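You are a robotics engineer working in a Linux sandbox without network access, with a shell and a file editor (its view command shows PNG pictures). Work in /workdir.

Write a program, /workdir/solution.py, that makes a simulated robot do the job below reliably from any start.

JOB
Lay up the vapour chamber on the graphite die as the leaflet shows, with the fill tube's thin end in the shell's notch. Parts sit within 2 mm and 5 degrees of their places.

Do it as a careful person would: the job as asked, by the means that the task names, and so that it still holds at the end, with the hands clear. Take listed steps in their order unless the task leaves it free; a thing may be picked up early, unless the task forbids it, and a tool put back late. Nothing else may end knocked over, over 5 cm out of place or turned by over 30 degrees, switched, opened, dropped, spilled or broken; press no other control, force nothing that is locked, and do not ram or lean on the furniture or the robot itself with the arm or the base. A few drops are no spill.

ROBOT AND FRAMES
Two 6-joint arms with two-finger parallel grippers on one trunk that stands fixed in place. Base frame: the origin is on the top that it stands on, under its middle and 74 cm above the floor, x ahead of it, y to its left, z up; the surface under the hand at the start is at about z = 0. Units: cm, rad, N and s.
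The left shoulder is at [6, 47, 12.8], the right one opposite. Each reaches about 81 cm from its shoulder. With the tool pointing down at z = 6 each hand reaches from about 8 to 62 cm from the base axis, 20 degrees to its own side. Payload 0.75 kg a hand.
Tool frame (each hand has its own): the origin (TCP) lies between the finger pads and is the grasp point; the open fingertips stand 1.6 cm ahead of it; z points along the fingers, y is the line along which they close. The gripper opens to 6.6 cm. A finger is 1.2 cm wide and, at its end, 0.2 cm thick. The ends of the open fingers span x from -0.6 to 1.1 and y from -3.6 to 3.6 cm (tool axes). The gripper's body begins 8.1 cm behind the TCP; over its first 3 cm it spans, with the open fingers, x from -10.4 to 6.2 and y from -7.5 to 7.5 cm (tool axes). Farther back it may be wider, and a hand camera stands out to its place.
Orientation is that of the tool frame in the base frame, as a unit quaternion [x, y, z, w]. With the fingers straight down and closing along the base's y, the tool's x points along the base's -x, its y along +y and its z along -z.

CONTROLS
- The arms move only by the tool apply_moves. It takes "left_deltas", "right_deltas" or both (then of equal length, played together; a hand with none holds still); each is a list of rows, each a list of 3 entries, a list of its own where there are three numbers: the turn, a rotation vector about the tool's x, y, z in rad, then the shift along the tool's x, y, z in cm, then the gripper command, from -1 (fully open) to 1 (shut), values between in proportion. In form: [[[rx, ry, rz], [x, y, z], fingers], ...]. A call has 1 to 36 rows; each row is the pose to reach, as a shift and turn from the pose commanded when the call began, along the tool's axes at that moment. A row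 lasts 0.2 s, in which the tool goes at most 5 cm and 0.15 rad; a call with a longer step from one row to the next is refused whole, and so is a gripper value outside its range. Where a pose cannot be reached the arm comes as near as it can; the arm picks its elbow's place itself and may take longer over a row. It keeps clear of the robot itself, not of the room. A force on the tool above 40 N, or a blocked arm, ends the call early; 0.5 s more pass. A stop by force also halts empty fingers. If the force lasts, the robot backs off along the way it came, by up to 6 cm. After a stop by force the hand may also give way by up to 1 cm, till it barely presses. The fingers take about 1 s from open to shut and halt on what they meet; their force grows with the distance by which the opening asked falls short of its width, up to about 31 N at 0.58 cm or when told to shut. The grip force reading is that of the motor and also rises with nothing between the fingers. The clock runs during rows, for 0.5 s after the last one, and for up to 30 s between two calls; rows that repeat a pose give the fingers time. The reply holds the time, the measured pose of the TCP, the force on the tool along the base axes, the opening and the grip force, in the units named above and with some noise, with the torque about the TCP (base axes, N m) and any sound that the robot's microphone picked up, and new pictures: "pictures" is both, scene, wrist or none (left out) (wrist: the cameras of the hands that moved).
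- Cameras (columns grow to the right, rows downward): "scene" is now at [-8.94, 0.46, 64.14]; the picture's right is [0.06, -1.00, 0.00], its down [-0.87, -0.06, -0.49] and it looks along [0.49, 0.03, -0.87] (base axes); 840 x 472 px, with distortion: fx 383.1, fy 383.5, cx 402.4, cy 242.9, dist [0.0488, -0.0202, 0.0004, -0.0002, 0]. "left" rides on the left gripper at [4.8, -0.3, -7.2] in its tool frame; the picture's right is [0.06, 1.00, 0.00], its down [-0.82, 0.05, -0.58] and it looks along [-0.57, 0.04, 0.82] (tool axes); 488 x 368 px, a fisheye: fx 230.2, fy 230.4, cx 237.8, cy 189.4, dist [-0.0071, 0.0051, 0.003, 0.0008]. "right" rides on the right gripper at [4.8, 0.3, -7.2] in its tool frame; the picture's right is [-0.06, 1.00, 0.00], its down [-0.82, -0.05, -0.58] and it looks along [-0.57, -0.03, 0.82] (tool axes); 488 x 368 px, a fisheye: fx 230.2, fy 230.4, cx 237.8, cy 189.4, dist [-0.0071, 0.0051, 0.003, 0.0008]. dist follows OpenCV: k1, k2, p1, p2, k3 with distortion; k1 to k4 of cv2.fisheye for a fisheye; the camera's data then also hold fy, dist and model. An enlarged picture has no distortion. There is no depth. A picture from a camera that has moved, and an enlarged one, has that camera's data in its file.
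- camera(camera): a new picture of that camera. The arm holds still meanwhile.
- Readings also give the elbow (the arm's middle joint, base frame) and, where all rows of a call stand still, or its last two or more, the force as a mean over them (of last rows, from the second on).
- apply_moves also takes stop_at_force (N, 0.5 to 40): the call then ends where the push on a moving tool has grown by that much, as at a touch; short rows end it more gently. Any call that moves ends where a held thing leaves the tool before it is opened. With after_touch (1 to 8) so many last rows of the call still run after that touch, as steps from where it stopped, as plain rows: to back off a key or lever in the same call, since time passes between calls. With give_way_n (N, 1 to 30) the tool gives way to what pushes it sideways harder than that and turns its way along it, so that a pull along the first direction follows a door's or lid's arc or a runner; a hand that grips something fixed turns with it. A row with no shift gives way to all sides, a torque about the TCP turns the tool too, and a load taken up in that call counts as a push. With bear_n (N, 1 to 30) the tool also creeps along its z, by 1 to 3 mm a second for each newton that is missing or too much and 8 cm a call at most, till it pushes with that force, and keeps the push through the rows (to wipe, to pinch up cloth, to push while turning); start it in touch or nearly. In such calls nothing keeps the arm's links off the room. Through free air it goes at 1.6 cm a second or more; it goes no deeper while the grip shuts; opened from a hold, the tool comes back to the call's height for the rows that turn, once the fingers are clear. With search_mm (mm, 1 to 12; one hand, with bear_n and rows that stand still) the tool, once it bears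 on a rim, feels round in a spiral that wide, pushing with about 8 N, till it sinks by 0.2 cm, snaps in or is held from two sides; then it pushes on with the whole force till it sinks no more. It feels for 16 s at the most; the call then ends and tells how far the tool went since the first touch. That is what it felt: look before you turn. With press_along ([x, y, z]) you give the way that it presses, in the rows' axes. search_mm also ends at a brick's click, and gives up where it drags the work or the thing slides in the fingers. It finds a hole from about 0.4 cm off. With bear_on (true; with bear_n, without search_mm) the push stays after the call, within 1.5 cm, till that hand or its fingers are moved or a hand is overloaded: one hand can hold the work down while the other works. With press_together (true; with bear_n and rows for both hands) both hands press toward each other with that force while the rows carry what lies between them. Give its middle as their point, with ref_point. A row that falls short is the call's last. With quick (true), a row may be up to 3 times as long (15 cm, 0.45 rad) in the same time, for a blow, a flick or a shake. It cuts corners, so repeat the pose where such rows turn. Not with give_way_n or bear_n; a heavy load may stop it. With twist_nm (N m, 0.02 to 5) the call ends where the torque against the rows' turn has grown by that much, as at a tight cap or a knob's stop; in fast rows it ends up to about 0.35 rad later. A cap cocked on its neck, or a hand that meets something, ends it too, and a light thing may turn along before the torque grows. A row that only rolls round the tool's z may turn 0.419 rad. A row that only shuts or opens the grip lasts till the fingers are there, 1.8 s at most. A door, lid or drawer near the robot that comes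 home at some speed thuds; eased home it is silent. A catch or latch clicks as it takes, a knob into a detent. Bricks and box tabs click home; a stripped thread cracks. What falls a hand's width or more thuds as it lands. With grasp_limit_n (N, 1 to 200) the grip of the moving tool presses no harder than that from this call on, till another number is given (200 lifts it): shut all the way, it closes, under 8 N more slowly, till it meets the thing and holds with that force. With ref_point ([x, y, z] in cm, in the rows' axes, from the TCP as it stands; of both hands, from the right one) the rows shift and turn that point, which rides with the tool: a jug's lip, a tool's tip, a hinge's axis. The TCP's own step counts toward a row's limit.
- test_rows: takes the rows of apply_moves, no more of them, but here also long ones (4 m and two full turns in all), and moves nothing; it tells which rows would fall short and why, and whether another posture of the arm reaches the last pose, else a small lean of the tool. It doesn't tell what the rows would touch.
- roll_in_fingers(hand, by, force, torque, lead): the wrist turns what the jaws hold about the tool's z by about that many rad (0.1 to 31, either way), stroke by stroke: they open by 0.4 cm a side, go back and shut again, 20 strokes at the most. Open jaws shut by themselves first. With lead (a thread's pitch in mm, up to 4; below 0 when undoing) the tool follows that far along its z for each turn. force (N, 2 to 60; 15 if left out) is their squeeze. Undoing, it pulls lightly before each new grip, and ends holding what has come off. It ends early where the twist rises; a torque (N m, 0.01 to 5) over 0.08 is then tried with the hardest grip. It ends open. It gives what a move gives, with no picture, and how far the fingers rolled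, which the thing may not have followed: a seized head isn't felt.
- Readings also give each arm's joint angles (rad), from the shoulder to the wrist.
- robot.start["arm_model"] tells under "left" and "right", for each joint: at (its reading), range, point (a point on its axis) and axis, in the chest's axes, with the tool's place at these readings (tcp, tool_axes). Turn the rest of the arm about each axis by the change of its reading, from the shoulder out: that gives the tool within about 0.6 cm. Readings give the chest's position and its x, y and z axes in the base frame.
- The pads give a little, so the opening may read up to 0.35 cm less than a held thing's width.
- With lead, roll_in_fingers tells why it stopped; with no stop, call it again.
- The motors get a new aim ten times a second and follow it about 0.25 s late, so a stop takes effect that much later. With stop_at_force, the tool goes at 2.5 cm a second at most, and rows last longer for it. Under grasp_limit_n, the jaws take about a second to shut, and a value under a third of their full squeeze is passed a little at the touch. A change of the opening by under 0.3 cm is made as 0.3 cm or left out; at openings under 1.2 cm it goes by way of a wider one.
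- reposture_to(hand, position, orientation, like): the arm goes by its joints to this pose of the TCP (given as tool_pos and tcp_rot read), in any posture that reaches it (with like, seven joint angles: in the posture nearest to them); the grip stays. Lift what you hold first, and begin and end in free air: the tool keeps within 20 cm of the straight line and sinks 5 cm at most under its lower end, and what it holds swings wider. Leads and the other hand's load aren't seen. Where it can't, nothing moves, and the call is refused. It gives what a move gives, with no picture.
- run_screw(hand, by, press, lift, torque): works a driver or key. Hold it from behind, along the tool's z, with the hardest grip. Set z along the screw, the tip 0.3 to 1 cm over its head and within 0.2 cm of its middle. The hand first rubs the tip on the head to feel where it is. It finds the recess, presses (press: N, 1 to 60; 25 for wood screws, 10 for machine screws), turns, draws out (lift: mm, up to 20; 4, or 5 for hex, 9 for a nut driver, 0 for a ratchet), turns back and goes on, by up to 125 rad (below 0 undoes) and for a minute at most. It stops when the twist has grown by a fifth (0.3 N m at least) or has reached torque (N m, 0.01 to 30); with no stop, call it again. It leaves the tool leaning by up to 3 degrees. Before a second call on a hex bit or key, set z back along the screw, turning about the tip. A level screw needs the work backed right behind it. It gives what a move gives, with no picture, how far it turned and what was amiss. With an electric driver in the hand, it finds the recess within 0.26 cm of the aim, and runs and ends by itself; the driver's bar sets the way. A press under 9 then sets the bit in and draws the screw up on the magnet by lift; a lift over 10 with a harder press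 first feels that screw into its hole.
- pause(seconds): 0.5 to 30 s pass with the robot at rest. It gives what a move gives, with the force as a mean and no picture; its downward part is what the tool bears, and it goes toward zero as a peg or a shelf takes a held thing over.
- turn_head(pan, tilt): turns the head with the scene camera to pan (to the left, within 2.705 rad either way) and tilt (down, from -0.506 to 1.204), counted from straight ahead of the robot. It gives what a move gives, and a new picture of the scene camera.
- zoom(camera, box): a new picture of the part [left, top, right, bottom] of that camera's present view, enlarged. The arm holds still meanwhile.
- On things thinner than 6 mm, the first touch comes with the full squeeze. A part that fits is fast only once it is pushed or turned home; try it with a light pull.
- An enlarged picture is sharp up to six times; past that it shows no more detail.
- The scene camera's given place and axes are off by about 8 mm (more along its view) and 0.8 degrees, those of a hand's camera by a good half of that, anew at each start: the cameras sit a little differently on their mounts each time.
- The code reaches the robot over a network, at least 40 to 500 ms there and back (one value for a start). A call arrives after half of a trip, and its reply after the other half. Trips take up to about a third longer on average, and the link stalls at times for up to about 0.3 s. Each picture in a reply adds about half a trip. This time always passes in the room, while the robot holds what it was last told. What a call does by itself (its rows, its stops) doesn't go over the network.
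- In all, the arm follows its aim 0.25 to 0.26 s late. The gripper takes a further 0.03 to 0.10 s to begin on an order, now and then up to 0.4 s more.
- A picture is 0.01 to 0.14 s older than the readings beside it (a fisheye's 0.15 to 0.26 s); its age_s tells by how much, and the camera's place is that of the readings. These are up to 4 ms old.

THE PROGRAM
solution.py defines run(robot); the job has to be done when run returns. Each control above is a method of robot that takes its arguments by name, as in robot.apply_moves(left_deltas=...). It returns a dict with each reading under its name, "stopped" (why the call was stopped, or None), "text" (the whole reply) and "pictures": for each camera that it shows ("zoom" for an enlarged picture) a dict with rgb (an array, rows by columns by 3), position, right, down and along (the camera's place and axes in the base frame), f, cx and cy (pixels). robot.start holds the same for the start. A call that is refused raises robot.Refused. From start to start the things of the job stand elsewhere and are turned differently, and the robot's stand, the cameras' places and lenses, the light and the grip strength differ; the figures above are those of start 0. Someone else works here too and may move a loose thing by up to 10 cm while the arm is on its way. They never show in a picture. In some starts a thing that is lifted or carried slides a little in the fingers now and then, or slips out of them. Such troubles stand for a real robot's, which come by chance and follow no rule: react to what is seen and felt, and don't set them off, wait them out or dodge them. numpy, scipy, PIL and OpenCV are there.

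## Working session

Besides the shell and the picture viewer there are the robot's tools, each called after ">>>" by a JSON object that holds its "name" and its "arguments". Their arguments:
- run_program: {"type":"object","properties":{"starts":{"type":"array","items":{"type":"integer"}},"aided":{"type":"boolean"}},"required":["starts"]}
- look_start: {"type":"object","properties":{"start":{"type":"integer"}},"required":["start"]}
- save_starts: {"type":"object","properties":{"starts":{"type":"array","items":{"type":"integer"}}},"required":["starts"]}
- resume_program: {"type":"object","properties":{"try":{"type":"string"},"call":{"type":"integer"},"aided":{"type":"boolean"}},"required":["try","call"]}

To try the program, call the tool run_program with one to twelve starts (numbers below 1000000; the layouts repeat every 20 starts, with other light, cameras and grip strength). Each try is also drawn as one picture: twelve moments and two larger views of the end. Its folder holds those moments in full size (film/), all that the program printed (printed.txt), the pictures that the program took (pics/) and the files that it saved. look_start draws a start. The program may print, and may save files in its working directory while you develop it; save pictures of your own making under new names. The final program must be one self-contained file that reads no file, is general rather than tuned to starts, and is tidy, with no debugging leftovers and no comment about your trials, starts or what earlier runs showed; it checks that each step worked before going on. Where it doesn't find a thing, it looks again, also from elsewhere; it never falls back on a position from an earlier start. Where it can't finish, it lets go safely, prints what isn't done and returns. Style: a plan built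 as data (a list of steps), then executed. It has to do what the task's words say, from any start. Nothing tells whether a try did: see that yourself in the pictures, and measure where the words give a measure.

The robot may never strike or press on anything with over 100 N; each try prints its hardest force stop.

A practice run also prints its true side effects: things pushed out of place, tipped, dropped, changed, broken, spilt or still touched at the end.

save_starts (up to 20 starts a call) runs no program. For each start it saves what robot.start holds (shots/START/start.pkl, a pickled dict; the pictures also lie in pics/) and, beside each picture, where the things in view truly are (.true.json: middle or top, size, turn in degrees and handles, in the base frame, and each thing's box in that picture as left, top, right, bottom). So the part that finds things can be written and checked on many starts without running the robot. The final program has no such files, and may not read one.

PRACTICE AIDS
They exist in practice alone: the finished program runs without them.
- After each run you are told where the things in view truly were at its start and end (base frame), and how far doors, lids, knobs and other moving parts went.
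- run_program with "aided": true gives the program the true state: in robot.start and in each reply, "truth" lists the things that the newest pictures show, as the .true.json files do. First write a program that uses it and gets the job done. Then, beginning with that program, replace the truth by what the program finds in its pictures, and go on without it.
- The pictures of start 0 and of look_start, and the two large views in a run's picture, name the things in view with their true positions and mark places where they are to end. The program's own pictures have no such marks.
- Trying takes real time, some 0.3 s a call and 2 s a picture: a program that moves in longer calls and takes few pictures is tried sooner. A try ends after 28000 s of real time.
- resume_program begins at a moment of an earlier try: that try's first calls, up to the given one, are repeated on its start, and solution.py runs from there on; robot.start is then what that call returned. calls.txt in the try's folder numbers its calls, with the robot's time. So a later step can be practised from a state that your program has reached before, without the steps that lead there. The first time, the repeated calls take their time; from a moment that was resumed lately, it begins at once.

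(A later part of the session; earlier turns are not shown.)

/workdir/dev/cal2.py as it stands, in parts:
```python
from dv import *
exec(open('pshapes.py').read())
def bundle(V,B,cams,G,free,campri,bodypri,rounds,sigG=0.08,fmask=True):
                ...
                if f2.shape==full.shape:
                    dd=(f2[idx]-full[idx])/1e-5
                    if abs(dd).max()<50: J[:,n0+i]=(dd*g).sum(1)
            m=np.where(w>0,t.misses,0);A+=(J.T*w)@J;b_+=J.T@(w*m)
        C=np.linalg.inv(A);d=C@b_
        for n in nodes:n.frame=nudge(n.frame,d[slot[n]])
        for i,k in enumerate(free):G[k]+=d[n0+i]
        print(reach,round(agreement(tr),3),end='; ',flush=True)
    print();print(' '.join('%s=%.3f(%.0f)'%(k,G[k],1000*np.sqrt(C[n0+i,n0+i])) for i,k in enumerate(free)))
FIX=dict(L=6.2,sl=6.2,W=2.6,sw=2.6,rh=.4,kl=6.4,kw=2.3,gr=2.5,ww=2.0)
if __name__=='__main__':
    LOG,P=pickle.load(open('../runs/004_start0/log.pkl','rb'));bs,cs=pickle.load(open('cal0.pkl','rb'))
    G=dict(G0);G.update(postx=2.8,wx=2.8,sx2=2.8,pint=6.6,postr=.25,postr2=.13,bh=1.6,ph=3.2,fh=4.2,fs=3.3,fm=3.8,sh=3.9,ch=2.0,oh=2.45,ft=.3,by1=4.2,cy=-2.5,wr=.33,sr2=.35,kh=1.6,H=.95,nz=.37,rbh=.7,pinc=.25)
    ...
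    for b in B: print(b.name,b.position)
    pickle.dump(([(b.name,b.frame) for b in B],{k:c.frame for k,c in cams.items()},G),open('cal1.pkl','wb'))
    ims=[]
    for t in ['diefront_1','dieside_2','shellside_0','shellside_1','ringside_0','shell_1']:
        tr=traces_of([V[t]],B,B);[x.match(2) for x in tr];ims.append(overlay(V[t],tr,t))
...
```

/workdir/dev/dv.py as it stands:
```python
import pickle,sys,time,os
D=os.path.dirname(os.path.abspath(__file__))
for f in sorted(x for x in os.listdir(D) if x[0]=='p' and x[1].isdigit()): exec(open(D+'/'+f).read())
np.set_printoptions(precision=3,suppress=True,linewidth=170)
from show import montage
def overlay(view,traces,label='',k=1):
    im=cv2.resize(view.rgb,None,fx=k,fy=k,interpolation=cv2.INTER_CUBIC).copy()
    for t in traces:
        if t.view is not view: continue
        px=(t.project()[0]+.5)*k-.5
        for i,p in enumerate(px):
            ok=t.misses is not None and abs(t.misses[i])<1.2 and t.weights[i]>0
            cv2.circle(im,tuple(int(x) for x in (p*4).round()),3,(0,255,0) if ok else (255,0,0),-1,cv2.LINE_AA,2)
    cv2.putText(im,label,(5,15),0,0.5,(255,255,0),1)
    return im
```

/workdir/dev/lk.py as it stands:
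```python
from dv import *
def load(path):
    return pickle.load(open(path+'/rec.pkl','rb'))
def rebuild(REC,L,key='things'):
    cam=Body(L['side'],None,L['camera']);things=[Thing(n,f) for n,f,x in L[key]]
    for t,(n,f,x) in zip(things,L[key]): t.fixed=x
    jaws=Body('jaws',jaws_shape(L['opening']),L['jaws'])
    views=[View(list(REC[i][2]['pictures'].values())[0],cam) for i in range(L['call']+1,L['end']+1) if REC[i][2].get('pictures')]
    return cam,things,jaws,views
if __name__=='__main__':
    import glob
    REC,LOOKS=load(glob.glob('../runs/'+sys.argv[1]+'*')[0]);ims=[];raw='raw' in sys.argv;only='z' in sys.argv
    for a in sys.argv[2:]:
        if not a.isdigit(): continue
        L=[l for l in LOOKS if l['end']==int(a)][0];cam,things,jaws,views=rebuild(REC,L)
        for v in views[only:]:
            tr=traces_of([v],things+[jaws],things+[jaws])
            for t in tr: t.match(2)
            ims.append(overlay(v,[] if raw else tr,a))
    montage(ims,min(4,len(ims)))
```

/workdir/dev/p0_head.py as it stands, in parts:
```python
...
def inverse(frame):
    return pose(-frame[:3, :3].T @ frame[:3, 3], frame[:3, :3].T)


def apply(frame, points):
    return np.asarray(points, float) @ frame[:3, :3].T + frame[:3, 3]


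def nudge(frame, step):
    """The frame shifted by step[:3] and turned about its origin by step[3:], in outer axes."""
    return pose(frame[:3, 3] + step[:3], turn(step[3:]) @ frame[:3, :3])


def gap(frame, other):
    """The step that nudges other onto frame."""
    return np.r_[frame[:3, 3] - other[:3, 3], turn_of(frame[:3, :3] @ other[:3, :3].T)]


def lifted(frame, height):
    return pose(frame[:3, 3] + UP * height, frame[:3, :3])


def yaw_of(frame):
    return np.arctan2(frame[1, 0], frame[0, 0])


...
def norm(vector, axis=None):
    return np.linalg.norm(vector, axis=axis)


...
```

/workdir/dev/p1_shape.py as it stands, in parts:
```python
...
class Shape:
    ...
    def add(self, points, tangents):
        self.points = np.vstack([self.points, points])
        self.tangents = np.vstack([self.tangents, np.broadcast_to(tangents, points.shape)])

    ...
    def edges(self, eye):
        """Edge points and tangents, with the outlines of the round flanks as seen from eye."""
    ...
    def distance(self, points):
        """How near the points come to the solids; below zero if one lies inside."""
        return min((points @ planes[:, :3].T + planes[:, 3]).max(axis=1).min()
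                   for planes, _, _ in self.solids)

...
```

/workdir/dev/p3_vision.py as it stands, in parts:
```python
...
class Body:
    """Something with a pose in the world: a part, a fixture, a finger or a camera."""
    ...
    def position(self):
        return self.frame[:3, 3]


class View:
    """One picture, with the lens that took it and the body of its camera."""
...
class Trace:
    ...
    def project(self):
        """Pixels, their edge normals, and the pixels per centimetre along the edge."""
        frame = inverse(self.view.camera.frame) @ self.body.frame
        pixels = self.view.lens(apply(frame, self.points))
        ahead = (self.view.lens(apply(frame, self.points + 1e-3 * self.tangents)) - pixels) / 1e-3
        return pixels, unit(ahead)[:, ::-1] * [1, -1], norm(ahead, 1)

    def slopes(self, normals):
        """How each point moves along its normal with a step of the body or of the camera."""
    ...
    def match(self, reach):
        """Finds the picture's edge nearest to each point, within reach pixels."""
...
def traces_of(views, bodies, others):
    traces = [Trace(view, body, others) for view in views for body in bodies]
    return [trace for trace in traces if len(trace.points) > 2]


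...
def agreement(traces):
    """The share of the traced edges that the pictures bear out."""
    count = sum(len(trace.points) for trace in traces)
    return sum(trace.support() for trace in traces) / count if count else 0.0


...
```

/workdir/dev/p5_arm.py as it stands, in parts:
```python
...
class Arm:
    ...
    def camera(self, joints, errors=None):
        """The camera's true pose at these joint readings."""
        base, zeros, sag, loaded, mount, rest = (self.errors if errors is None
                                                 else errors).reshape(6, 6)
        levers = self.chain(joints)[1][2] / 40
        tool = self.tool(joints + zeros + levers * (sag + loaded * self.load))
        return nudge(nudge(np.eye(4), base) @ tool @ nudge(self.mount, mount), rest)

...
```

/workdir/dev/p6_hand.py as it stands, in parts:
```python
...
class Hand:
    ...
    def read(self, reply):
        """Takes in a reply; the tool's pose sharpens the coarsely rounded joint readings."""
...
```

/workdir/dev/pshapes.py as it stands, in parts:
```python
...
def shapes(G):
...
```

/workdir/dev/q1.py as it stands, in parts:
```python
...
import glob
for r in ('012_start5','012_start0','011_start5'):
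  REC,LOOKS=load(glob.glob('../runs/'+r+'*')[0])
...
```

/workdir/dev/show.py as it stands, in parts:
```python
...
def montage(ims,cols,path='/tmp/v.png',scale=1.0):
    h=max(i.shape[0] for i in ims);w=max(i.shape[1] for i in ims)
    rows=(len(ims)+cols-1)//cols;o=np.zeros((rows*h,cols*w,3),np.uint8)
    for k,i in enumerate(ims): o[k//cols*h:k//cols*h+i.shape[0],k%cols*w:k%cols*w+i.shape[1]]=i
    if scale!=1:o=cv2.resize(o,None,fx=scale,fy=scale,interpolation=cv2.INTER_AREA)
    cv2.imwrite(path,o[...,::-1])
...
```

View /tmp/v.png

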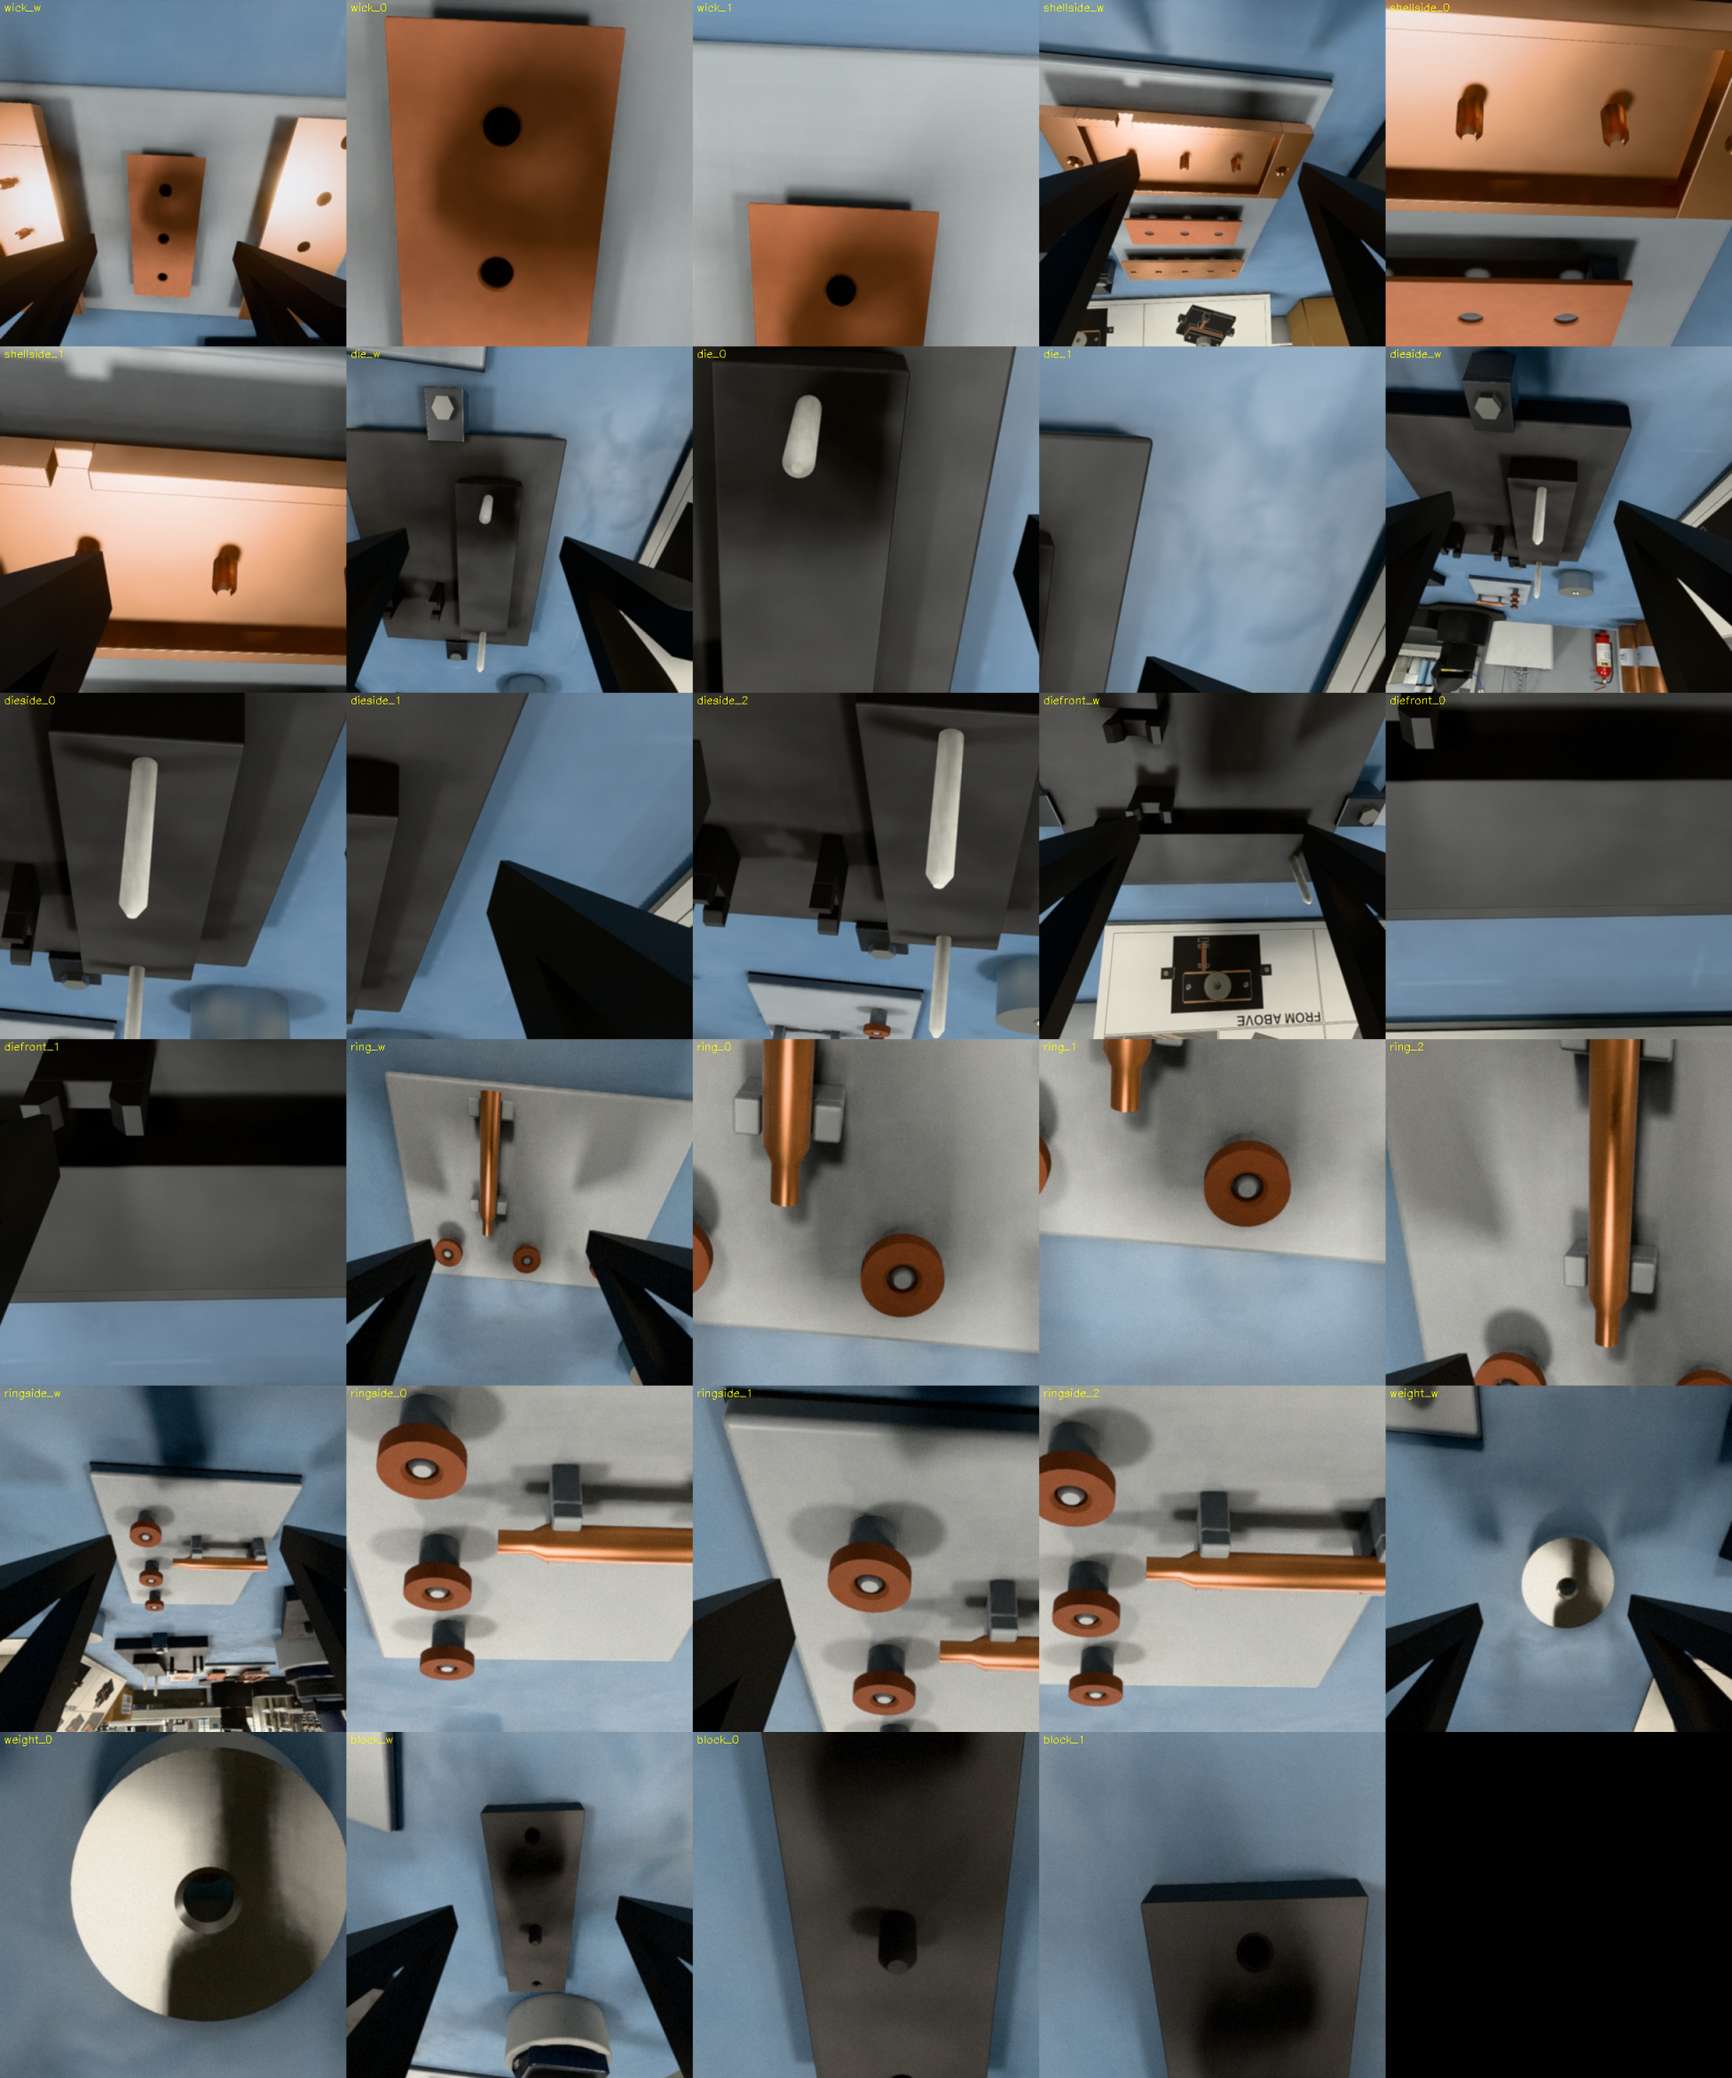

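```bash
cd /workdir/dev; export OMP_NUM_THREADS=1 OPENBLAS_NUM_THREADS=1; cat > cal3.py <<'E'
from lk import *
import glob
exec(open('pshapes.py').read())
def bundle(scenes,G,free,pri,rounds,FIX,sigG=0.1):
    Gp=dict(G)
    nodes=list(pri);slot={n:slice(6*i,6*i+6) for i,n in enumerate(nodes)};n0=6*len(nodes);N=n0+len(free)
    for reach in rounds:
        S=shapes(G);dS={k:shapes({**G,k:G[k]+1e-5}) for k in free}
        for b in nodes:
            if b.name in S: b.shape=S[b.name]
        stiff=np.r_[np.concatenate([1/np.array(pri[n][1])**2 for n in nodes]),[1/(sigG if k not in FIX else 1e-4)**2 for k in free]]
        A=np.diag(stiff);b_=stiff*np.r_[np.concatenate([gap(pri[n][0],n.frame) for n in nodes]),[FIX.get(k,Gp[k])-G[k] for k in free]]
        alltr=[]
        for V,B,occ in scenes:
          tr=traces_of(V,B,B+occ);alltr+=tr
          for t in tr:
            t.match(reach);px,nm,_=t.project();w=t.weights/(1+(t.misses/(0.4*reach))**2)**2
            if not occ and t.view.camera.name!='scene':
                d=apply(inverse(t.view.camera.frame)@t.body.frame,t.points);a=d[:,:2]/d[:,2:]
                w=w*~((abs(a[:,0])>0.27-0.02*a[:,1])&(a[:,1]>-0.2+0.45*(abs(a[:,0])-0.35)))
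            sl=t.slopes(nm);cols=[];Js=[]
            for n,bl in sl.items(): cols+=list(range(slot[n].start,slot[n].stop));Js.append(bl)
            eye=apply(inverse(t.body.frame),t.view.camera.position);full=t.body.shape.edges(eye)[0]
            idx=KDTree(full).query(t.points)[1];g=sl[t.body][:,:3]@t.body.frame[:3,:3]
            for i,k in enumerate(free):
                if k not in KEYS[t.body.name]: continue
                f2=dS[k][t.body.name].edges(eye)[0]
                if f2.shape==full.shape:
                    dd=(f2[idx]-full[idx])/1e-5
                    if abs(dd).max()<50: cols.append(n0+i);Js.append((dd*g).sum(1)[:,None])
            J=np.hstack(Js);m=np.where(w>0,t.misses,0);A[np.ix_(cols,cols)]+=(J.T*w)@J;b_[cols]+=J.T@(w*m)
        C=np.linalg.inv(A);d=C@b_
        for n in nodes:n.frame=nudge(n.frame,d[slot[n]])
        for i,k in enumerate(free):G[k]+=d[n0+i]
        print(reach,round(agreement(alltr),3),end='; ',flush=True)
    print();print(' '.join('%s=%.3f(%.0f)'%(k,G[k],1000*np.sqrt(C[n0+i,n0+i])) for i,k in enumerate(free)))
def keys(G):
    S=shapes(G);K={n:set() for n in S};eye=np.array([3,4,20.])
    for k in G:
        T=shapes({**G,k:G[k]+1e-5})
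        for n in S:
            a,b=S[n].edges(eye)[0],T[n].edges(eye)[0]
            if a.shape!=b.shape or abs(a-b).max()>1e-8: K[n].add(k)
    return K
LV=[.3,.3,.2,.0005,.0005,.02];ON=[.3,.3,.002,.0002,.0002,.02];FREE=[.3,.3,.3,.03,.03,.03]
def gather(runs,pri,scenes,dz,step=1):
  named=[]
  for r in runs:
    REC,LOOKS=load(glob.glob('../runs/'+r+'*')[0]);static={}
    for L in LOOKS[::step]:
        cam,things,jaws,views=rebuild(REC,L);B=[];occ=[jaws]
        neardie=norm(cam.position[:2]-things[0].position[:2])<14 and things[0].name=='die'
        if neardie: cam.frame=lifted(cam.frame,dz);jaws.frame=lifted(jaws.frame,dz)
        for i,t in enumerate(things):
            nm=t.name.split()[0]
            if norm(t.position[:2]-cam.position[:2])>16 : continue
            if not neardie and nm in('ribbed','pegged'): continue
            if i==L['held']:
                b=Body(nm,None,lifted(t.frame,dz*neardie));pri[b]=(b.frame,FREE);B.append(b);continue
            seated=nm!='die' and t.shape.distance(np.zeros((1,3)))<9 and norm(t.position[:2]-things[0].position[:2])<8
            if neardie and not(seated or nm=='die'): continue
            key=(i,seated)
            if key not in static:
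                b=static[key]=Body(nm,None,lifted(t.frame,dz*seated));pri[b]=(b.frame,ON if nm in('die','block','weight') and not seated else LV);named.append((r,seated,b,static))
            B.append(static[key])
        if B: pri[cam]=(cam.frame,[.5,.5,.5,.03,.03,.03]);scenes.append((views,B,occ))
  return named
if __name__=='__main__':
    LOG,P=pickle.load(open('../runs/004_start0/log.pkl','rb'));bs,cs,G=pickle.load(open('cal1.pkl','rb'))
    print({k:round(v,2) for k,v in G.items()})
    dz=.2
    for k in('bh','ph','pint','fh','fs','fm','sh','ch','oh'): G[k]+=dz
    G.update(H=.8,cf=.2,postt=1.0,nz=.25)
    KEYS=keys(G);pri={};scenes=[]
    B=[Body(n,None,f) for n,f in bs];cams={k:Body(k,None,lifted(f,dz*k.startswith('die'))) for k,f in cs.items()};V={}
    for b in B:
        if b.name=='shell': b.frame=lifted(b.frame,.1)
        pri[b]=(b.frame,ON if abs(b.position[2])<.1 else LV)
    for t,c,_ in P:
        key='scene' if t=='scene' or t.startswith('s_') else t.split('_')[0]
        if key!='scene': V[t]=View(c,cams[key]);pri[cams[key]]=(cams[key].frame,[1,1,1,.03,.03,.03]);scenes.append(([V[t]],[b for b in B if norm(b.position[:2]-cams[key].position[:2])<19 and b.name not in('ribbed','pegged')],[]))
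    named=gather(['012_start0','012_start5'],pri,scenes,dz)
    print(len(scenes),len(pri))
    FIX=dict(L=6.2,sl=6.2,W=2.6,sw=2.6,rh=.4,kl=6.4,kw=2.3,gr=2.5,ww=2.0,pinx=5.4,rr=.795)
    bundle(scenes,G,list(G),pri,[8,6,6,5,4,4,3,3,2,2,2,1.5,1.5],FIX)
    for b in B: print(b.name,b.position)
    for r,seated,b,st in named:
        if seated: print(r,b.name,apply(inverse(st[(0,False)].frame),b.position))
    pickle.dump(G,open('cal3.pkl','wb'))
    ims=[]
    for t in ['diefront_1','dieside_2','shellside_0','shellside_1','dieside_w','diefront_w']:
        tr=traces_of([V[t]],B,B);[x.match(2) for x in tr];ims.append(overlay(V[t],tr,t,1.33))
    montage(ims,3)
E
time python cal3.py
```

```text
{'bx': np.float64(8.5), 'by0': np.float64(-9.2), 'by1': np.float64(4.19), 'bh': np.float64(1.71), 'px': np.float64(6.23), 'py': np.float64(1.89), 'ph': np.float64(3.34), 'pinx': np.float64(5.41), 'pinr': np.float64(0.26), 'pint': np.float64(6.78), 'pinc': np.float64(0.24), 'pinr2': np.float64(0.1), 'fx': np.float64(2.61), 'fw': np.float64(0.99), 'fy1': np.float64(-3.6), 'fy2': np.float64(-7.24), 'ft': np.float64(0.29), 'fh': np.float64(4.35), 'fs': np.float64(3.45), 'fi': np.float64(0.44), 'fi2': np.float64(0.7), 'fm': np.float64(3.95), 'sy0': np.float64(-8.52), 'sy1': np.float64(-8.03), 'sh': np.float64(3.99), 'cx0': np.float64(8.15), 'cx1': np.float64(10.54), 'cy': np.float64(-2.5), 'cw': np.float64(0.98), 'ch': np.float64(2.12), 'ox': np.float64(9.63), 'orad': np.float64(0.57), 'oh': np.float64(2.55), 'L': np.float64(6.2), 'W': np.float64(2.6), 'H': np.float64(0.91), 'cl': np.float64(4.6), 'cwid': np.float64(2.2), 'cf': np.float64(0.28), 'hx': np.float64(5.4), 'hr': np.float64(0.29), 'hc': np.float64(0.39), 'postx': np.float64(2.8), 'postr': np.float64(0.25), 'postt': np.float64(1.16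), 'postc': np.float64(0.18), 'postr2': np.float64(0.13), 'nx': np.float64(2.54), 'nw': np.float64(0.28), 'nz': np.float64(0.34), 'wl': np.float64(4.44), 'ww': np.float64(2.0), 'wh': np.float64(0.2), 'wr': np.float64(0.33), 'wx': np.float64(2.8), 'sl': np.float64(6.2), 'sw': np.float64(2.6), 'st': np.float64(0.27), 'sr': np.float64(0.29), 'sr2': np.float64(0.34), 'sx': np.float64(5.4), 'sx2': np.float64(2.81), 'rr': np.float64(0.79), 'rh': np.float64(0.4), 'ri': np.float64(0.3), 'rc': np.float64(0.38), 'tr': np.float64(0.4), 'tr2': np.float64(0.24), 'ty0': np.float64(-2.88), 'ty1': np.float64(1.79), 'ty2': np.float64(2.1), 'ty3': np.float64(2.79), 'kl': np.float64(6.4), 'kw': np.float64(2.3), 'kh': np.float64(1.61), 'kx': np.float64(5.41), 'kr': np.float64(0.3), 'kc': np.float64(0.4), 'kp': np.float64(0.39), 'kt': np.float64(3.01), 'kpc': np.float64(0.31), 'kp2': np.float64(0.2), 'gr': np.float64(2.5), 'gh': np.float64(2.61), 'gi': np.float64(0.46), 'gc': np.float64(0.61), 'rbx': np.float64(7.19), 'rby': np.float64(12.48), 'rbh': np.float64(0.76), 'pbx': np.float64(7.01), 'pby': np.float64(4.97), 'pbh': np.float64(0.67)}
110 144
8 0.417; 6 0.53; 6 0.549; 5 0.559; 4 0.565; 4 0.566; 3 0.571; 3 0.572; 2 0.574; 2 0.573; 2 0.574; 1.5 0.573; 1.5 0.573; 
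bx=8.481(4) by0=-9.170(6) by1=4.184(3) bh=1.839(21) px=6.187(4) py=1.883(1) ph=3.496(21) pinx=5.400(0) pinr=0.258(1) pint=6.939(21) pinc=0.244(12) pinr2=0.094(2) fx=2.606(4) fw=0.987(2) fy1=-3.591(2) fy2=-7.200(5) ft=0.295(1) fh=4.413(21) fs=3.612(21) fi=0.442(3) fi2=0.685(3) fm=4.126(25) sy0=-8.587(8) sy1=-7.993(6) sh=4.173(22) cx0=8.126(6) cx1=10.488(8) cy=-2.501(3) cw=0.982(3) ch=2.258(21) ox=9.582(6) orad=0.566(4) oh=2.706(21) L=6.200(0) W=2.600(0) H=0.790(3) cl=4.590(1) cwid=2.198(0) cf=0.167(3) hx=5.401(1) hr=0.288(1) hc=0.395(1) postx=2.798(1) postr=0.246(1) postt=1.049(5) postc=0.189(11) postr2=0.130(1) nx=2.592(3) nw=0.325(3) nz=0.220(8) wl=4.438(1) ww=2.000(0) wh=0.114(3) wr=0.336(1) wx=2.792(2) sl=6.200(0) sw=2.600(0) st=0.233(10) sr=0.290(3) sr2=0.344(2) sx=5.401(4) sx2=2.810(3) rr=0.795(0) rh=0.400(0) ri=0.302(1) rc=0.382(0) tr=0.396(1) tr2=0.244(2) ty0=-2.895(50) ty1=1.802(50) ty2=2.105(50) ty3=2.795(49) kl=6.400(0) kw=2.300(0) kh=1.615(15) kx=5.406(4) kr=0.303(5) kc=0.402(3) kp=0.394(3) kt=3.017(17) kpc=0.314(27) kp2=0.202(6) gr=2.500(0) gh=2.566(52) gi=0.458(3) gc=0.609(3) rbx=7.191(100) rby=12.482(100) rbh=0.762(100) pbx=7.012(100) pby=4.971(100) pbh=0.667(100)
die [24.908  4.958  0.012]
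shell [ 3.871 25.019  2.125]
wick [12.328 24.438  2.073]
sheet [20.798 23.848  1.969]
ring [ 21.165 -19.047   1.749]
ring [ 20.725 -23.597   1.807]
ring [ 20.299 -28.063   1.83 ]
tube [ 16.333 -25.483   2.199]
block [  5.497 -12.667   0.005]
weight [ 30.228 -12.526  -0.   ]
ribbed [12.322 24.44   0.004]
pegged [ 18.151 -23.301  -0.002]
012_start0 shell [0.023 0.016 3.49 ]
012_start0 wick [0.059 0.05  3.791]
012_start0 ring [-2.683  0.047  4.029]
012_start5 shell [ 0.021 -0.001  3.477]
012_start5 wick [0.008 0.025 3.762]
012_start5 ring [-2.752  0.035  3.895]
012_start5 ring [ 0.018 -0.007  3.866]
real	1m28.848s
user	1m27.745s
sys	0m0.854s
```

View /tmp/v.png

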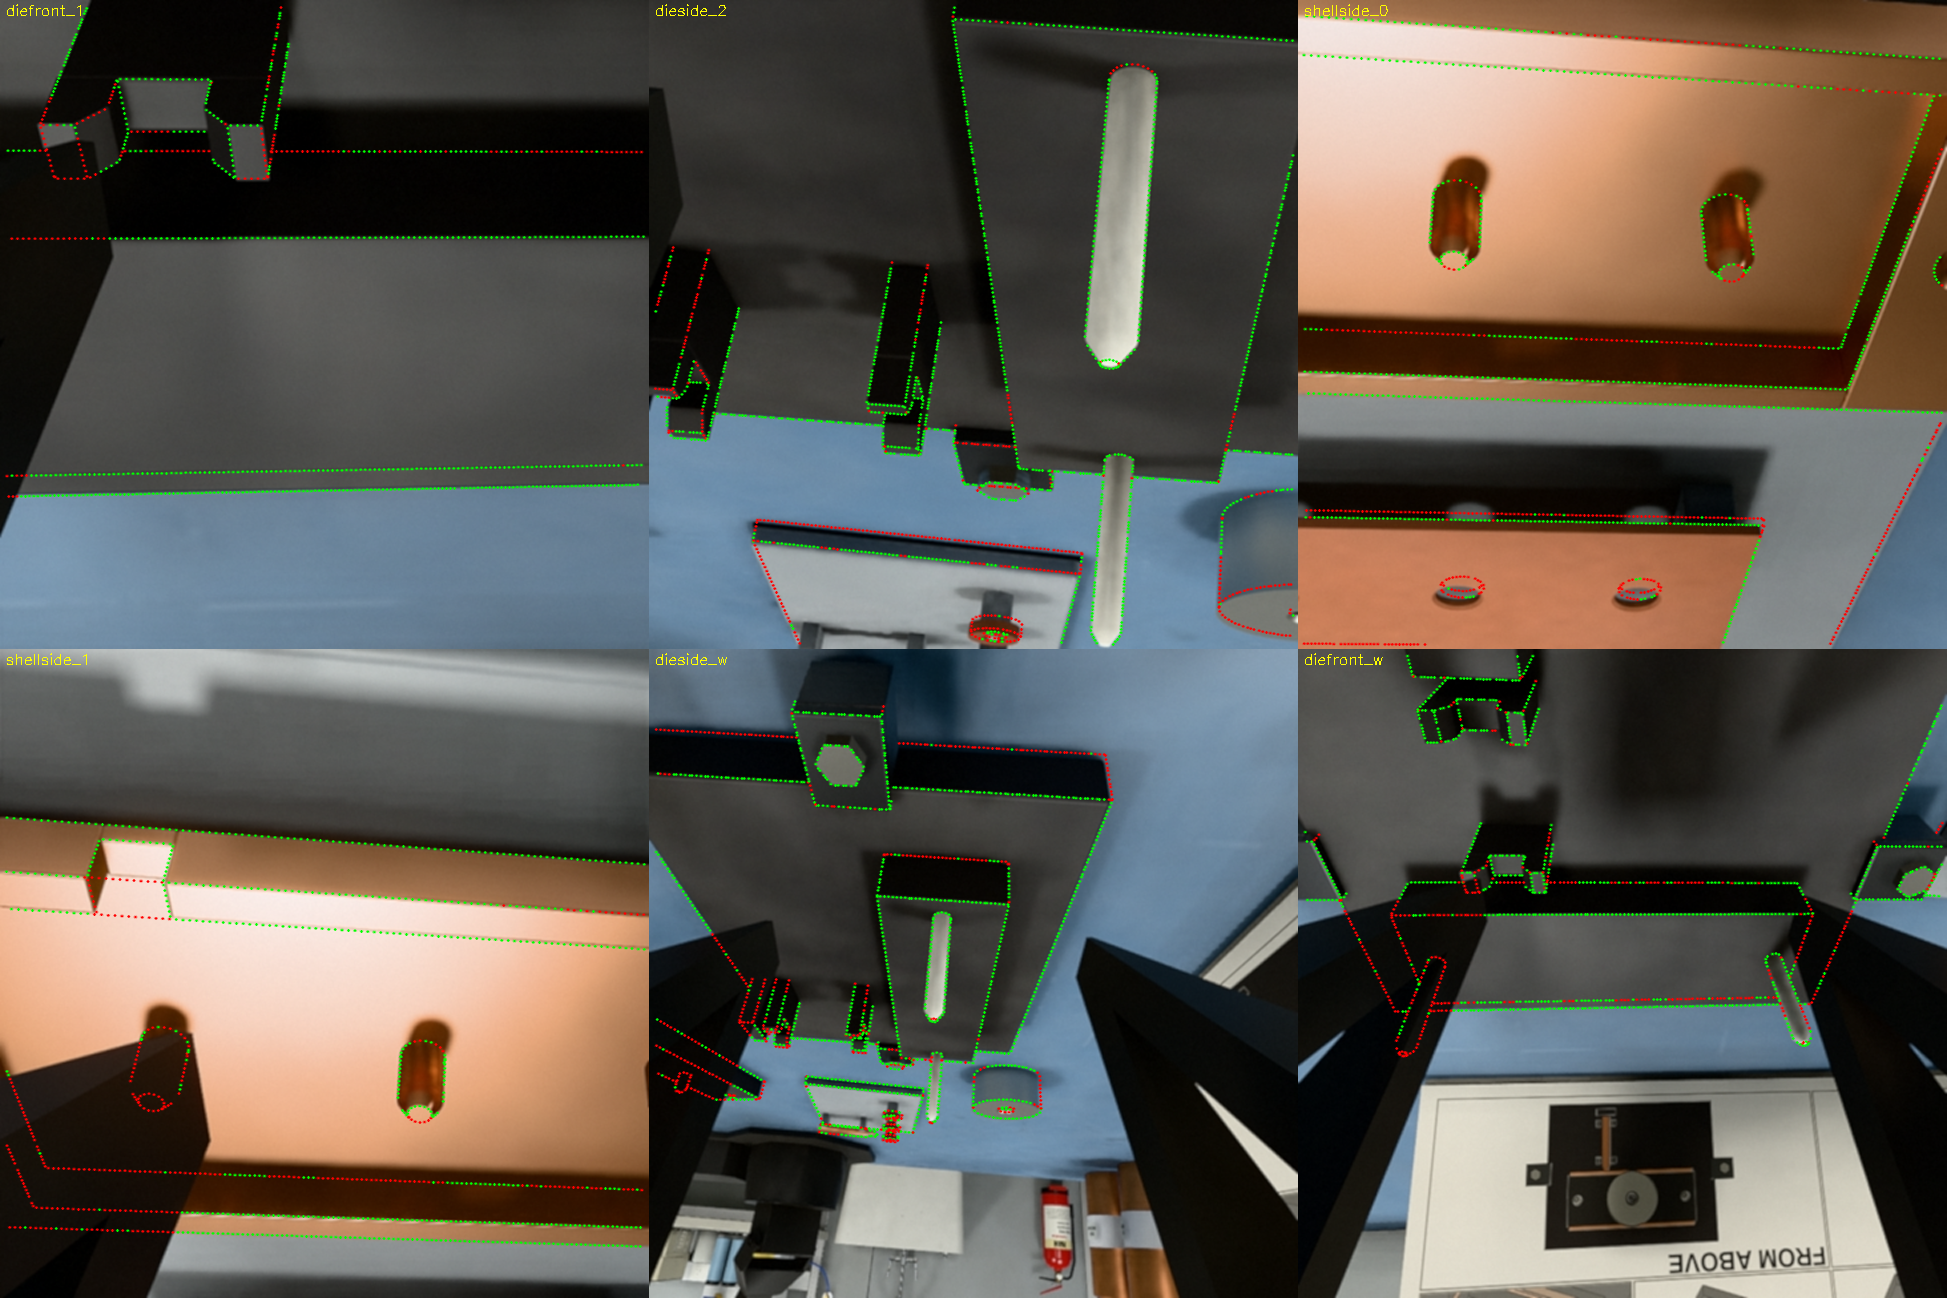

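```bash
cd /workdir/dev; export OMP_NUM_THREADS=1 OPENBLAS_NUM_THREADS=1; cat > cal4.py <<'E'
from cal3 import *
import cal3
LOG,P=pickle.load(open('../runs/004_start0/log.pkl','rb'));bs,cs,_=pickle.load(open('cal1.pkl','rb'));G=pickle.load(open('cal3.pkl','rb'))
G.update(H=.8,cf=.2,postt=1.05,wh=.2,st=.25,rbh=.8,pbh=.75)
cal3.KEYS=keys(G);pri={};scenes=[]
B=[Body(n,None,f) for n,f in bs if n not in('die','block','weight')];cams={k:Body(k,None,f) for k,f in cs.items()};V={}
for b in B:
    b.frame[2,3]={'shell':1.8,'wick':1.8,'sheet':1.8,'ring':1.8,'tube':2.2}.get(b.name,0);pri[b]=(b.frame,ON)
for t,c,_ in P:
    key='scene' if t=='scene' or t.startswith('s_') else t.split('_')[0]
    if key.startswith(('shell','wick','sheet','ring')):
        V[t]=View(c,cams[key]);pri[cams[key]]=(cams[key].frame,[1,1,1,.03,.03,.03]);scenes.append(([V[t]],[b for b in B if norm(b.position[:2]-cams[key].position[:2])<30],[]))
free='rbx rby rbh pbx pby pbh wl wh wr st sr sr2 tr tr2 ty0 ty1 ty2 nz nw'.split()
bundle(scenes,G,free,pri,[10,8,8,6,6,5,4,4,3,3,2,2,2,1.5,1.5],{})
for b in B: print(b.name,b.position,np.degrees(yaw_of(b.frame)).round(1))
ims=[]
for t in ['ringside_w','ringside_1','ringside_2','shellside_w','shellside_0','ring_2']:
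    tr=traces_of([V[t]],B,B);[x.match(2) for x in tr];ims.append(overlay(V[t],tr,t,1.33))
montage(ims,3)
pickle.dump(([(b.name,b.frame) for b in B],{k:c.frame for k,c in cams.items()},G),open('cal4.pkl','wb'))
E
time python cal4.py
```

```text
10 0.408; 8 0.477; 8 0.497; 6 0.514; 6 0.513; 5 0.516; 4 0.52; 4 0.523; 3 0.525; 3 0.526; 2 0.527; 2 0.527; 2 0.524; 1.5 0.523; 1.5 0.523; 
rbx=7.112(9) rby=12.381(4) rbh=0.732(9) pbx=7.064(11) pby=4.987(4) pbh=0.656(4) wl=4.449(3) wh=0.078(5) wr=0.334(2) st=0.138(9) sr=0.287(3) sr2=0.342(2) tr=0.398(1) tr2=0.241(2) ty0=-2.893(10) ty1=1.799(11) ty2=2.109(11) nz=0.005(7) nw=0.331(3)
shell [ 3.897 25.017  1.8  ] -94.0
wick [12.337 24.441  1.8  ] -94.0
sheet [20.79 23.85  1.8 ] -94.0
ring [ 21.135 -19.128   1.8  ] 0.2
ring [ 20.726 -23.585   1.801] 0.3
ring [ 20.317 -28.047   1.803] -0.1
tube [ 16.339 -25.468   2.197] -95.5
ribbed [12.252 24.485 -0.001] -94.0
pegged [ 18.146 -23.263  -0.001] -95.4
real	0m13.679s
user	0m13.435s
sys	0m0.179s
```

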